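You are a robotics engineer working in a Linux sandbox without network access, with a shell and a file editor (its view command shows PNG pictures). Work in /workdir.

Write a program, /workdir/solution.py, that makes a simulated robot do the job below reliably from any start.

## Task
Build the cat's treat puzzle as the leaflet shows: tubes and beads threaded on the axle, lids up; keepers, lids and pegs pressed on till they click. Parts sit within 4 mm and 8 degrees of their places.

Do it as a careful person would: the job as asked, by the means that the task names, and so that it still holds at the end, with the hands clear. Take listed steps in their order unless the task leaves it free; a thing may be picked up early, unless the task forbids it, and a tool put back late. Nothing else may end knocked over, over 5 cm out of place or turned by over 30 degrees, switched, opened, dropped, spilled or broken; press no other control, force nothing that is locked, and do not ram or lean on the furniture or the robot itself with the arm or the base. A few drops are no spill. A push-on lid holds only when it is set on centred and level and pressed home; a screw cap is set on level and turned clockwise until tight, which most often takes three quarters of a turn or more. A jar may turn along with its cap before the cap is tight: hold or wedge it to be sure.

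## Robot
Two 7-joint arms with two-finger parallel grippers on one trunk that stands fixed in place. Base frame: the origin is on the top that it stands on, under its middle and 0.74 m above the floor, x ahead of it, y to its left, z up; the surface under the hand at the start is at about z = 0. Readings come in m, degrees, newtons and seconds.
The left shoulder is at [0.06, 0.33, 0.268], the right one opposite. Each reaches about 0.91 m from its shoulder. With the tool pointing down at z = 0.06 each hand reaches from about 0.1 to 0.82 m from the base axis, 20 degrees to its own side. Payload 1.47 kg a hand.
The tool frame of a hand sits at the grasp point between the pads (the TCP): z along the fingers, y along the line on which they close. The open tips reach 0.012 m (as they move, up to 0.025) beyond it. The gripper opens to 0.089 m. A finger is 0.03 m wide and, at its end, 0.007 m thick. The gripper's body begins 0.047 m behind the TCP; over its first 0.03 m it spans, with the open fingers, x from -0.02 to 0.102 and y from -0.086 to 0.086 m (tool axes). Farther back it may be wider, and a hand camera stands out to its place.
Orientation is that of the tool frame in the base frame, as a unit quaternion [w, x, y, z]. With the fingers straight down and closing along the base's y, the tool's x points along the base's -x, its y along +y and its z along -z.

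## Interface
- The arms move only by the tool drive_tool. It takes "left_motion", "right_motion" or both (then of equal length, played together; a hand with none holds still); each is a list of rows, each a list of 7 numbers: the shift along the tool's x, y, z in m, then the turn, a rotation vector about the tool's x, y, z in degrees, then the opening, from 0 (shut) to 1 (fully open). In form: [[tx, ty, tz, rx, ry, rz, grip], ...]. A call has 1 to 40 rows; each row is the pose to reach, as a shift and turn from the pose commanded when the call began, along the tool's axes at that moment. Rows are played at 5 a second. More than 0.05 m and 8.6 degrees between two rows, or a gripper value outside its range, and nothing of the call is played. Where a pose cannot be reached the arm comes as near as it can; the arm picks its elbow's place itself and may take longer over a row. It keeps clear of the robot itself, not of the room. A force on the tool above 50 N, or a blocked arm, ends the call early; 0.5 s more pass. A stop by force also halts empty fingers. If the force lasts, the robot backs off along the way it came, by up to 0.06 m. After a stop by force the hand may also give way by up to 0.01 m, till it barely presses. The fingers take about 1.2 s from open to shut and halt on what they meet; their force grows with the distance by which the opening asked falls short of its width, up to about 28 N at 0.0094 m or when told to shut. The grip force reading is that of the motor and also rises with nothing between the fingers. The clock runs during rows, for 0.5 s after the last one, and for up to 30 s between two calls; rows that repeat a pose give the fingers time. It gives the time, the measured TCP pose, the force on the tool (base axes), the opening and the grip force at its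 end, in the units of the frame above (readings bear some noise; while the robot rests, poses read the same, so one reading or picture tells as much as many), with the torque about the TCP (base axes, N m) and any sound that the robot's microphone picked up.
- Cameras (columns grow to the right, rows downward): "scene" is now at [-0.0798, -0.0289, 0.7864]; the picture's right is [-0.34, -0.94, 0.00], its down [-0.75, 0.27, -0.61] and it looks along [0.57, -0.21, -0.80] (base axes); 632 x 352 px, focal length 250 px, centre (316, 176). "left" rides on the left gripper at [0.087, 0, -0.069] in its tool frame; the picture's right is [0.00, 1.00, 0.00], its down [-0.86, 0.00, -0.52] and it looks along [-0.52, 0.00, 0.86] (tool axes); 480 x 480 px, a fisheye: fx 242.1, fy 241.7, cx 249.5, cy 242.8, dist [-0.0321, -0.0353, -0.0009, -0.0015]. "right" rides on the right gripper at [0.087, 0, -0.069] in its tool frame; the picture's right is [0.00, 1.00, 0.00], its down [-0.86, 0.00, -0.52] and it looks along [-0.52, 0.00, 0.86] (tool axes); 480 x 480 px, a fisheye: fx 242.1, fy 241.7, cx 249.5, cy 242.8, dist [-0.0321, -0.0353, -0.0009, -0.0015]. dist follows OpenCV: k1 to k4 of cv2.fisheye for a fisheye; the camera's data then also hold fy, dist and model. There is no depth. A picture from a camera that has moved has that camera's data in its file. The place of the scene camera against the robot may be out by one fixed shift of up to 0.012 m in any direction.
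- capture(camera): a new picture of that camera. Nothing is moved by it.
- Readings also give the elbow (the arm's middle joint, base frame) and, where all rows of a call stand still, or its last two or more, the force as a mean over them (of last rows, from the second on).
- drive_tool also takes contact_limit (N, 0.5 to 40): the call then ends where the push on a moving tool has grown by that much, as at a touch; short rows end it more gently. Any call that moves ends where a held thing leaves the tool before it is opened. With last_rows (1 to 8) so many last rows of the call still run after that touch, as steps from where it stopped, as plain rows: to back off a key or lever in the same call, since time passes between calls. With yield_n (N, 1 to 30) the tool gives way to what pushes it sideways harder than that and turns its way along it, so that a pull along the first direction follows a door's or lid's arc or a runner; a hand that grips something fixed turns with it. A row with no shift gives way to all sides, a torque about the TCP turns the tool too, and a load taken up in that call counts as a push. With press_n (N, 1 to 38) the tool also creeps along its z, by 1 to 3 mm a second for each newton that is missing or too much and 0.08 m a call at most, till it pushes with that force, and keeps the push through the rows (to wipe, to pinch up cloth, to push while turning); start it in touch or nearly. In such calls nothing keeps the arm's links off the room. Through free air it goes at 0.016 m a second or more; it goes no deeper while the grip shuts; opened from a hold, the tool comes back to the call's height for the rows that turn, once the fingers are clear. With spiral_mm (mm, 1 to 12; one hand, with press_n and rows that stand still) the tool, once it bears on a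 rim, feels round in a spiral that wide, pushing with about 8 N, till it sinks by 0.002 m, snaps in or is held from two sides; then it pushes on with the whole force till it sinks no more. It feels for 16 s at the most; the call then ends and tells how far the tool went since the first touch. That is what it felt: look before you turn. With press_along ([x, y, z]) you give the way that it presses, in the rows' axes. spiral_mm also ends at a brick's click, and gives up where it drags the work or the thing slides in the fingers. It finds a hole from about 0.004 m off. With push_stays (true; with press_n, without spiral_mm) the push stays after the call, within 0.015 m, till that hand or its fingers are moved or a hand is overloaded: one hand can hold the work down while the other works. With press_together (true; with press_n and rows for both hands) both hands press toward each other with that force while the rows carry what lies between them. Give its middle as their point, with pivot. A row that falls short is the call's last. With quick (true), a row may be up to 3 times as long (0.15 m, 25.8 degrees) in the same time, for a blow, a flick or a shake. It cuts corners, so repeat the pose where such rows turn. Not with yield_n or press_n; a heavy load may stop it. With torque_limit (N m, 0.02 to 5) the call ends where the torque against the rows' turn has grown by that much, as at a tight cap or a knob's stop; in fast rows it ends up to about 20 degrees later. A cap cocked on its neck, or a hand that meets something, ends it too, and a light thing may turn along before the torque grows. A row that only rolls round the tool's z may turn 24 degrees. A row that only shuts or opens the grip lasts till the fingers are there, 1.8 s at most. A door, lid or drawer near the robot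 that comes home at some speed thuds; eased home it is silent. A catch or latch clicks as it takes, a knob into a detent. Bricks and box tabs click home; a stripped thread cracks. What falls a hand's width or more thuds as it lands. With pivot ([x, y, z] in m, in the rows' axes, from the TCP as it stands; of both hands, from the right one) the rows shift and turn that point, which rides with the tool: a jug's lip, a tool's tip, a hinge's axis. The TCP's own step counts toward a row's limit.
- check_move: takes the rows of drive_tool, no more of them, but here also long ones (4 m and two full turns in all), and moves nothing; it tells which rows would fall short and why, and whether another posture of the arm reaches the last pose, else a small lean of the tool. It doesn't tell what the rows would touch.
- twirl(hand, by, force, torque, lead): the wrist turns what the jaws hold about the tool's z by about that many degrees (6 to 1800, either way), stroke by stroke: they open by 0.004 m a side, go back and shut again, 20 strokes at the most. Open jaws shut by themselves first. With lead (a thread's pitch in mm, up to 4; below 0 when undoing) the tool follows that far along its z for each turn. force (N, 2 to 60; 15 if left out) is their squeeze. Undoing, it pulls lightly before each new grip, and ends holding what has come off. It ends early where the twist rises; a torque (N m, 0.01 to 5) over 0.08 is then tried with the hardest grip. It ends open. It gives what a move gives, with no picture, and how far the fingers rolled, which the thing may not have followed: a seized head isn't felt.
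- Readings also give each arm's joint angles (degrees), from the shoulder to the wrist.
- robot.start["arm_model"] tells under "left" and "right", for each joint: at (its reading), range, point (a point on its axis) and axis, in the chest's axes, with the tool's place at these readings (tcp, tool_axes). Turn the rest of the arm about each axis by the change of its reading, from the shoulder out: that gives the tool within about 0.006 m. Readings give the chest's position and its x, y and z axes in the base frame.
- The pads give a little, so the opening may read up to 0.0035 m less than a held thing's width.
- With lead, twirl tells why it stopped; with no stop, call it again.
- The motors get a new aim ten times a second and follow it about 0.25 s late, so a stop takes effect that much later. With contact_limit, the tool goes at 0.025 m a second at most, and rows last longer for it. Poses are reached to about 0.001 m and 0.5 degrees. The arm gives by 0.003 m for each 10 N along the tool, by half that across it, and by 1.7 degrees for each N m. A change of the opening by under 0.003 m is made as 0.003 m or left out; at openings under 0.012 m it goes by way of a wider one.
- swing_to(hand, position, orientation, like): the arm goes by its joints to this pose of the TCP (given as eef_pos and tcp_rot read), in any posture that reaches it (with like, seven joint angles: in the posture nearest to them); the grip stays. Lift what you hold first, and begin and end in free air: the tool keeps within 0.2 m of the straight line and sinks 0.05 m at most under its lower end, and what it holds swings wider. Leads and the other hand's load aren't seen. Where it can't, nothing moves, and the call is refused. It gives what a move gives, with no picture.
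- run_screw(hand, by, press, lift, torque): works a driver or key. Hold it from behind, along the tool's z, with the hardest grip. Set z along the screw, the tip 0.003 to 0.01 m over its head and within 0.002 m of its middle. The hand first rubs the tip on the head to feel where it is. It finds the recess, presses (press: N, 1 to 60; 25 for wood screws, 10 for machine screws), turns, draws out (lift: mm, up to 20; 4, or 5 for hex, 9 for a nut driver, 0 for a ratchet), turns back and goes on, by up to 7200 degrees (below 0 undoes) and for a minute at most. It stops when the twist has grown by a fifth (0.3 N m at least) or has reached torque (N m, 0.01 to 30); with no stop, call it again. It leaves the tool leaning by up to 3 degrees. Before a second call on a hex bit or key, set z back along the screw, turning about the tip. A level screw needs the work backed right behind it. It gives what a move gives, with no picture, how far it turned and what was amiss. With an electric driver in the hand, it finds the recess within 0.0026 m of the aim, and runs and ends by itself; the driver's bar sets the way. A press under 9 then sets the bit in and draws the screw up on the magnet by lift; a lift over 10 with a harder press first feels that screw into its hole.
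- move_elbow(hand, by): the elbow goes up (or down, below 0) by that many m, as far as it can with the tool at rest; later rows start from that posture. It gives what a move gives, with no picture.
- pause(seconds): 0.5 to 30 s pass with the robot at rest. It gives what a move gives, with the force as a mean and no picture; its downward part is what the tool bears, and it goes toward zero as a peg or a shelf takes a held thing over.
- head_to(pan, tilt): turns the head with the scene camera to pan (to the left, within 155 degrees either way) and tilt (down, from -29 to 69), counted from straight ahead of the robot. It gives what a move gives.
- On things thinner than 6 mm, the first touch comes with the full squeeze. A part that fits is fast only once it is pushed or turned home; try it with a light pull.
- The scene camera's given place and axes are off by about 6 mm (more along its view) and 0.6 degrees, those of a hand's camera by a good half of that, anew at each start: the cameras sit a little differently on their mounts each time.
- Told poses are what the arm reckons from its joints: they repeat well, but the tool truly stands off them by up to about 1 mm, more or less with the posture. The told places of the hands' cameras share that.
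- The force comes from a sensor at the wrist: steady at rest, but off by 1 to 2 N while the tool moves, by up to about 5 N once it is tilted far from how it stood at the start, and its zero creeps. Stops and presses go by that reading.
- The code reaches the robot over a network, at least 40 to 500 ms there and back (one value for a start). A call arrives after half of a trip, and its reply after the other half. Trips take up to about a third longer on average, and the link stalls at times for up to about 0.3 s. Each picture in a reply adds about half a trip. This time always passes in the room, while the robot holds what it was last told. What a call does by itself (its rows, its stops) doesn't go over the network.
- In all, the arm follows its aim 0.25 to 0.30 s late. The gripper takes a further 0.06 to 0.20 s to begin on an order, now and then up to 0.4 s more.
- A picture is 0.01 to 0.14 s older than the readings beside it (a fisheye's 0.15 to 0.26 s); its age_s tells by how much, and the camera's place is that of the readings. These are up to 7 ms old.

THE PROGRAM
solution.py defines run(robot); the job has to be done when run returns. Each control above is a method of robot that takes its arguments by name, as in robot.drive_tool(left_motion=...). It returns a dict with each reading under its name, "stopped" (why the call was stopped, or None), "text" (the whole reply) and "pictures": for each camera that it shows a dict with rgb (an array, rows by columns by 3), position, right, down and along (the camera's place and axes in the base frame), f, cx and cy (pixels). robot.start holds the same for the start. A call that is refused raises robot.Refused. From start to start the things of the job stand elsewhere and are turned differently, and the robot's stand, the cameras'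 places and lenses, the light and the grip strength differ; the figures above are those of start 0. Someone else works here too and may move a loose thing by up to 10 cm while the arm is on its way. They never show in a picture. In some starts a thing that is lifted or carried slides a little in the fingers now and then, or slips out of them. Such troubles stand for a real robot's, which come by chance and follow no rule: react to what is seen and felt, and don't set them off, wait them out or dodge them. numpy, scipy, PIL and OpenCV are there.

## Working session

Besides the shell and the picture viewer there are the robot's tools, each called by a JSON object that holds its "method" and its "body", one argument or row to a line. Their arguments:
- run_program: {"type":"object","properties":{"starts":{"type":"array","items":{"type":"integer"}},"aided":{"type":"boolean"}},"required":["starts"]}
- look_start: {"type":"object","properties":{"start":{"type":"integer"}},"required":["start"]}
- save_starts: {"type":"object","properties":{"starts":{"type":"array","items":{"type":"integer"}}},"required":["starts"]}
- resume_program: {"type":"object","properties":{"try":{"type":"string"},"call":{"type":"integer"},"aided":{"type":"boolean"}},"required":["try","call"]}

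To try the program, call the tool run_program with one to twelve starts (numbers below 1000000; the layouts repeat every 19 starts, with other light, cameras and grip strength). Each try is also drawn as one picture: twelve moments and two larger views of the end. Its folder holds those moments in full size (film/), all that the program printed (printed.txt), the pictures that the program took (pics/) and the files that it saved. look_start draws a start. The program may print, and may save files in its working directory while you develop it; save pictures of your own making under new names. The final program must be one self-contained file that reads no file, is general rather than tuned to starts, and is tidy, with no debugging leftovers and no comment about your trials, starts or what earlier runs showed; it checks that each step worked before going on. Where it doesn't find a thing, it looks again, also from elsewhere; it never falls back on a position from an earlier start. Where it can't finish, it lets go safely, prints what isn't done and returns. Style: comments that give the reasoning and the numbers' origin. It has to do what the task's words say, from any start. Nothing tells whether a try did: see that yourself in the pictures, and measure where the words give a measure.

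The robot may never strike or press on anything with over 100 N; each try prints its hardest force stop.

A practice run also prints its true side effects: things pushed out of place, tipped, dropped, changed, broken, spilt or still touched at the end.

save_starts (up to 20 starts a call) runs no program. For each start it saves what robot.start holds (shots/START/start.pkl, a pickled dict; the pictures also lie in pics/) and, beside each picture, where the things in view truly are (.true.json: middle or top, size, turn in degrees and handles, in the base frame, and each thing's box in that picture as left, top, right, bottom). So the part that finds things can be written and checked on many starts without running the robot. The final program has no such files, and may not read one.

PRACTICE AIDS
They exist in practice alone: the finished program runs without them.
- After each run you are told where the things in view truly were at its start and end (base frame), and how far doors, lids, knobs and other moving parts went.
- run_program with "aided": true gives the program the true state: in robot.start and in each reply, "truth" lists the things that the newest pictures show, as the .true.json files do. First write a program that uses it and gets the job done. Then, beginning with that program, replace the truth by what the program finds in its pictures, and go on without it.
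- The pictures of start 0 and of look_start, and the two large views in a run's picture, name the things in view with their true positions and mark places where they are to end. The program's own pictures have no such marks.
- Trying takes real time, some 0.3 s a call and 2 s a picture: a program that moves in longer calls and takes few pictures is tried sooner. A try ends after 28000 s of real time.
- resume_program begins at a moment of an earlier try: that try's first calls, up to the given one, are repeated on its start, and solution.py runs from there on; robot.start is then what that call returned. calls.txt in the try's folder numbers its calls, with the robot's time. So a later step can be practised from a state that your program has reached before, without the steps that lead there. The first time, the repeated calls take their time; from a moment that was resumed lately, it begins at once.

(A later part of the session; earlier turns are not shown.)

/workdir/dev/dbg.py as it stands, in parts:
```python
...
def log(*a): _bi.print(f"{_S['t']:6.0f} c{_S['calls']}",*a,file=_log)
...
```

```bash
cd /workdir/dev; cat > sd.sh <<'E'
#!/bin/bash
# sd.sh RUN : drop trials in short
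grep -E 'TRIAL|DROP|RESULT|!!|  pick |identified|truth|spot' ../runs/$1/log.txt | awk '/DROP/{p=1} p{print} /RESULT/{p=0}' | cut -c8-${2:-150} | sed 's/   */ /g'
E
chmod +x sd.sh; ./sd.sh 026_start16 | head -150
```

```text
c22 DROP lid [568. 56.3 30.2] base frame [282. -43.1 30.2]
c29 truth tube lid [0.568, 0.049, 0.015] yaw 178.0 tilt 0
c32 identified lid [569. 49. 8.] 178 tilt 0
c40 identified lid [568.7 49.1 8. ] 177 tilt 0
c40 pick right lid w 46 room 28.5 heading 177 lean 0 tips z 9.5 snags 715 [ 0. 0. 24.7]
c45 fit check lid d [-1. -0.6 0. ] [0. 0. 1.] m 0.95 vs truth [-0.3 -0.5 -0.5 0.3]
c48 spot right lid [581.2 125. 8. ] 40 heading 40 for
c52 RESULT 0 lid True 28
c60 DROP peg [ 553.7 -242.3 45.1] base frame [-16.8 -32. 45.1]
c68 truth maze peg [0.551, -0.243, 0.037] yaw 89.0 tilt 0
c68 identified peg [ 551. -243.1 15. ] 0 tilt 0
c75 identified peg [ 550.8 -243. 15. ] 0 tilt 0
c75 pick right peg w 21 room 8.0 heading 0 lean 0 tips z 16.5 snags 1256 [ 0. 0. 26.5]
c79 fit check peg d [0.4 0.1 0. ] [0. 0. 0.] m 1.00 vs truth [0.2 0.1 0. 0. ]
c86 RESULT 1 peg True 24
c94 DROP keeper [ 465.2 -427.4 125.8] base frame [-202.7 54.4 125.8]
c102 identified keeper#1 [ 547.4 -581.1 7. ] -89 tilt 31
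c110 identified False [ 547.4 -581.1 7. ] -89 tilt 31
c110 !! recover: the keeper is not where it seemed to be
c117 identified keeper#1 [ 443.6 -396.3 6.1] -110 tilt 4
c124 identified False [ 443.6 -396.3 6.1] -110 tilt 4
c124 !! recover: the keeper is not where it seemed to be
c131 identified keeper#1 [ 549.9 -581.2 8.3] 98 tilt 38
c139 identified False [ 549.9 -581.2 8.3] 98 tilt 38
c139 !! recover: the keeper is not where it seemed to be
c146 identified keeper#1 [ 442.8 -397.6 8. ] -108 tilt 0
c153 identified False [ 442.8 -397.6 8. ] -108 tilt 0
c153 !! recover: the keeper is not where it seemed to be
c161 identified keeper#1 [ 528.8 -586.3 4.7] -95 tilt 24
c169 identified False [ 528.8 -586.3 4.7] -95 tilt 24
c169 !! recover: the keeper is not where it seemed to be
c176 identified keeper#1 [ 444.5 -401.1 15. ] 66 tilt 0
c183 identified False [ 444.5 -401.1 15. ] 66 tilt 0
c183 !! recover: the keeper is not where it seemed to be
c190 identified keeper#1 [ 544.4 -583. 5.3] -87 tilt 24
c198 identified False [ 544.4 -583. 5.3] -87 tilt 24
c198 !! recover: the keeper is not where it seemed to be
c205 identified keeper#1 [ 443.9 -398.6 14.2] 68 tilt 4
c212 identified False [ 443.9 -398.6 14.2] 68 tilt 4
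c212 !! recover: the keeper is not where it seemed to be
c219 identified keeper#1 [ 528.6 -585.8 5.1] -89 tilt 24
c227 identified False [ 528.6 -585.8 5.1] -89 tilt 24
c227 !! recover: the keeper is not where it seemed to be
c234 identified keeper#1 [ 444.3 -400.2 15. ] -108 tilt 0
c241 identified False [ 444.3 -400.2 15. ] -108 tilt 0
c241 !! recover: the keeper is not where it seemed to be
c241 RESULT 2 keeper False 145
c251 DROP lid [588.2 1.6 30. ] base frame [227.5 -63.9 30. ]
c260 identified lid [563.9 -2.2 0. ] 177 tilt 0
c270 identified lid [562.8 -2.3 0. ] -3 tilt 0
c270 pick right lid#M w 46 room 9.0 heading 90 lean 0 tips z 1.5 snags 419 [ 0. 0. 24.7]
c277 spot right lid#M [581.2 125. 8. ] 40 heading 40 for
c291 identified lid [581.7 125.9 8. ] 127 tilt 0
c291 !! recover: the lid had to be moved first
c292 pick right lid w 46 room 48.7 heading 127 lean 0 tips z 9.5 snags 1127 [ 0. 0. 24.7]
c297 fit check lid d [-0.7 -0.7 0. ] [0. 0. 1.3] m 0.92 vs truth [-0. 0.2 -0.5 87.8]
c303 load lid slid [0. 0. 0.] refit [-0.1 -0.4 0.1] m 0.52 vs truth [-14.7 57.1 42.7 52.3]
c306 load lid slid [0. 0. 0.] refit [-0. -0.5 0. ] m 0.52 vs truth [-13.7 56.3 39.4 51.6]
c309 load lid slid [0. 0. 0.] refit [-0. -0.4 0.1] m 0.53 vs truth [-13.4 56.3 44.3 51.9]
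c312 load lid slid [0. 0. 0.] refit [-0.1 -0.2 0.3] m 0.48 vs truth [-11.1 54.8 59.9 51.5]
c312 !! recover: the lid doesn't get to its place
c324 identified lid [582.7 126.2 8. ] 128 tilt 0
c332 identified lid [582.3 126. 8. ] -52 tilt 0
c332 fit check lid d [-0.8 -0.1 0. ] [0. 0. 0.3] m 1.00 vs truth [ 0.2 0.7 -0.5 -1.4]
c332 fit check lid d [-1.2 -0.4 0. ] [0. 0. 1.4] m 1.00 vs truth [-0.2 0.3 -0.5 -0.3]
c332 fit check lid d [-0.7 0. 0. ] [ 0. 0. -0.2] m 1.00 vs truth [ 0.6 0.8 -0.5 -0.2]
c332 fit check lid d [-0.9 -0.5 0. ] [0. 0. 0.2] m 0.99 vs truth [ 0.4 0.3 -0.5 0.2]
c332 pick right lid w 46 room 49.7 heading 128 lean 0 tips z 9.5 snags 1126 [ 0. 0. 24.7]
c338 fit check lid d [-0.9 -0.3 0. ] [ 0. 0. -0.] m 0.92 vs truth [ 0.4 0.6 -0.5 88.3]
c341 spot right lid [581.2 125. 8. ] 40 heading 40 for
c345 RESULT 3 lid True 92
c353 DROP peg [ 588.7 -346.1 52.3] base frame [-120.1 -68.2 52.3]
c361 identified peg [ 587.4 -344. 22.7] 0 tilt 10
c369 identified peg [ 588. -344.1 22.7] 0 tilt 11
c369 pick right peg#M w 21 room 9.1 heading -60 lean 0 tips z 27.1 snags 629 [ 0. 0. 31.3]
c377 spot right peg#M [ 515. -458.1 8. ] -140 heading 40 for
c388 identified peg [ 517.6 -457. 8. ] 0 tilt 0
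c388 pick right peg w 21 room 3.5 heading 0 lean 0 tips z 9.5 snags 691 [ 0. 0. 26.5]
c392 fit check peg d [0.5 0.1 0. ] [0. 0. 0.] m 1.00 vs truth [3.1 1.1 0. 0. ]
c399 RESULT 4 peg True 44
c407 DROP cup [ 608.9 -204.3 38.9] base frame [ 21.8 -86.8 38.9]
c416 identified cup [ 609.3 -183.7 15. ] 0 tilt 0
c424 identified cup [ 609.3 -183.7 15. ] 0 tilt 0
c424 pick right cup w 56 room 4.8 heading -0 lean 0 tips z 24.3 snags 603 [ 0. 0. 31.]
c428 fit check cup d [0.4 0.1 0. ] [0. 0. 0.] m 0.98 vs truth [-25.3 311.4 7.2 0. ]
c435 RESULT 5 cup True 26
c494 DROP lid [522. -30.8 41.5] base frame [194.4 2. 41.5]
c502 identified lid [539.6 -51.4 0. ] 131 tilt 0
c510 identified lid [539.8 -51.4 0. ] 132 tilt 0
c510 pick right lid#M w 46 room 6.6 heading 90 lean 0 tips z 1.5 snags 410 [ 0. 0. 24.7]
c517 spot right lid#M [480.5 121.3 8. ] 40 heading 40 for
c531 identified lid [481.3 121.8 8. ] 82 tilt 0
c531 !! recover: the lid had to be moved first
c532 pick right lid w 46 room 32.4 heading 82 lean 0 tips z 9.5 snags 875 [ 0. 0. 24.7]
c538 fit check lid d [-1.3 -0.2 0. ] [ 0. 0. -0.9] m 0.91 vs truth [ 3. -89.4 -0.5 -11.3]
c544 load lid slid [0. 0. 0.] refit [-0. -0.1 0. ] m 0.66 vs truth [ 52.7 -14.8 58.8 51.8]
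c547 load lid slid [0. 0. 0.] refit [-0. 0. 0.2] m 0.62 vs truth [ 55.3 -13.8 43.1 51.8]
c550 load lid slid [0. 0. 0.] refit [-0.1 -0. 0.2] m 0.65 vs truth [ 53. -14.4 44.6 52.3]
c553 load lid slid [0. 0. 0.] refit [-0. -0. 0.2] m 0.69 vs truth [ 51.8 -17.1 59.2 51.8]
c553 !! recover: the lid doesn't get to its place
c565 identified lid [481.8 121.6 8. ] 80 tilt 0
c573 identified lid [481.4 121.3 8. ] 80 tilt 0
c573 fit check lid d [ 0.3 -0.4 0. ] [0. 0. 0.] m 1.00 vs truth [ 0.9 0.4 -0.5 0. ]
c573 fit check lid d [ 0.4 -0.6 0. ] [ 0. 0. -0.4] m 0.99 vs truth [ 1. 0.1 -0.5 -0.4]
c573 fit check lid d [0. 0. 0.] [0. 0. 0.] m 0.00 vs truth [ 1. 0.7 -0.5 -1.7]
c573 fit check lid d [-0.2 -0.3 0. ] [0. 0. 2.2] m 1.00 vs truth [ 0.8 0.5 -0.5 0.5]
c573 pick right lid w 46 room 31.7 heading 80 lean 0 tips z 9.5 snags 879 [ 0. 0. 24.7]
c578 fit check lid d [-0.9 -0.3 0. ] [0. 0. 0.6] m 0.92 vs truth [ 3.5 -90. -0.5 -11.2]
c584 load lid slid [0. 0. 0.] refit [-0. -0. 0.] m 0.66 vs truth [ 54.3 -15.5 43.3 52.3]
c587 load lid slid [0. 0. 0.] refit [ 0. -0.1 -0.1] m 0.66 vs truth [ 54.9 -16.4 47.2 51.5]
c590 load lid slid [0. 0. 0.] refit [ 0. -0.1 -0.1] m 0.67 vs truth [ 53. -16.4 43.7 51.9]
c593 load lid slid [0. 0. 0.] refit [-0. -0. -0.] m 0.69 vs truth [ 51.6 -19.5 60.8 51.9]
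c593 !! recover: the lid doesn't get to its place
c606 identified lid [482.3 122. 8. ] 79 tilt 0
c614 identified lid [481.9 121.8 8. ] 80 tilt 0
c614 fit check lid d [ 0.3 -0.3 0. ] [0. 0. 0.3] m 1.00 vs truth [ 0.9 0.4 -0.5 0.3]
c614 fit check lid d [ 0.2 -0.5 0. ] [ 0. 0. -0.2] m 1.00 vs truth [ 0.8 0.2 -0.5 -0.2]
c614 fit check lid d [0. 0. 0.] [0. 0. 0.] m 0.00 vs truth [ 1. 0.7 -0.5 -1.7]
c614 fit check lid d [-0.5 -0.2 0. ] [0. 0. 2.5] m 1.00 vs truth [ 0.5 0.5 -0.5 0.8]
c614 pick right lid w 46 room 31.3 heading 80 lean 0 tips z 9.5 snags 884 [ 0. 0. 24.7]
c619 fit check lid d [-1.1 -0.2 -0. ] [0. 0. 0.1] m 0.92 vs truth [ 3.8 -89.4 -0.5 -11.7]
c625 load lid slid [0. 0. 0.] refit [-0. 0.2 0.2] m 0.63 vs truth [ 53.8 -14.8 40.9 51.9]
c628 load lid slid [0. 0. 0.] refit [-0. 0.2 0.2] m 0.61 vs truth [ 53. -16.1 38.9 51.9]
c631 load lid slid [0. 0. 0.] refit [-0. 0.2 0.1] m 0.66 vs truth [ 53. -16.1 45.9 51.9]
c634 load lid slid [0. 0. 0.] refit [-0.1 0.2 0.2] m 0.64 vs truth [ 52.2 -18.9 61.8 51.9]
c634 !! recover: the lid doesn't get to its place
c647 identified lid [482.4 122.6 8. ] 81 tilt 0
c655 identified lid [481.9 122.2 8. ] 82 tilt 0
c655 fit check lid d [ 0.3 -0.4 0. ] [ 0. 0. -0.2] m 0.97 vs truth [ 0.9 0.4 -0.5 -0.2]
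c655 fit check lid d [ 0.5 -0.6 0. ] [0. 0. 0.4] m 0.99 vs truth [ 1.1 0.1 -0.5 0.4]
c655 fit check lid d [0. 0. 0.] [0. 0. 0.] m 0.00 vs truth [ 1. 0.7 -0.5 -1.7]
c655 fit check lid d [-0.2 -0.2 -0. ] [0. 0. 0.4] m 0.99 vs truth [ 0.8 0.5 -0.5 -1.3]
c655 pick right lid w 46 room 31.8 heading 82 lean 0 tips z 9.5 snags 889 [ 0. 0. 24.7]
c661 fit check lid d [-1.1 -0.3 0. ] [ 0. 0. -0.5] m 0.94 vs truth [ 3.9 -89.1 -0.5 -11. ]
c664 spot right lid [480.5 121.3 8. ] 40 heading 40 for
c668 RESULT 6 lid True 172
c676 DROP keeper [ 469.5 -340.2 172.7] base frame [-115.5 51.2 172.7]
c684 identified keeper#2 [ 436.5 -385.4 5. ] -133 tilt 22
c691 identified False [ 436.5 -385.4 5. ] -133 tilt 22
c691 !! recover: the keeper is not where it seemed to be
c698 identified False [ 436.5 -385.4 5. ] -133 tilt 22
c704 identified keeper#1 [ 480.8 -311.1 8. ] -88 tilt 0
c711 identified False [ 480.8 -311.1 8. ] -88 tilt 0
c711 !! recover: the keeper is not where it seemed to be
c718 identified keeper [ 430.1 -387.3 16.3] 50 tilt 41
c725 identified False [ 430.1 -387.3 16.3] 50 tilt 41
c725 !! recover: the keeper is not where it seemed to be
c732 identified False [ 430.1 -387.3 16.3] 50 tilt 41
c738 identified keeper#1 [ 485.4 -311.1 8. ] -5 tilt 0
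c745 identified False [ 485.4 -311.1 8. ] -5 tilt 0
```

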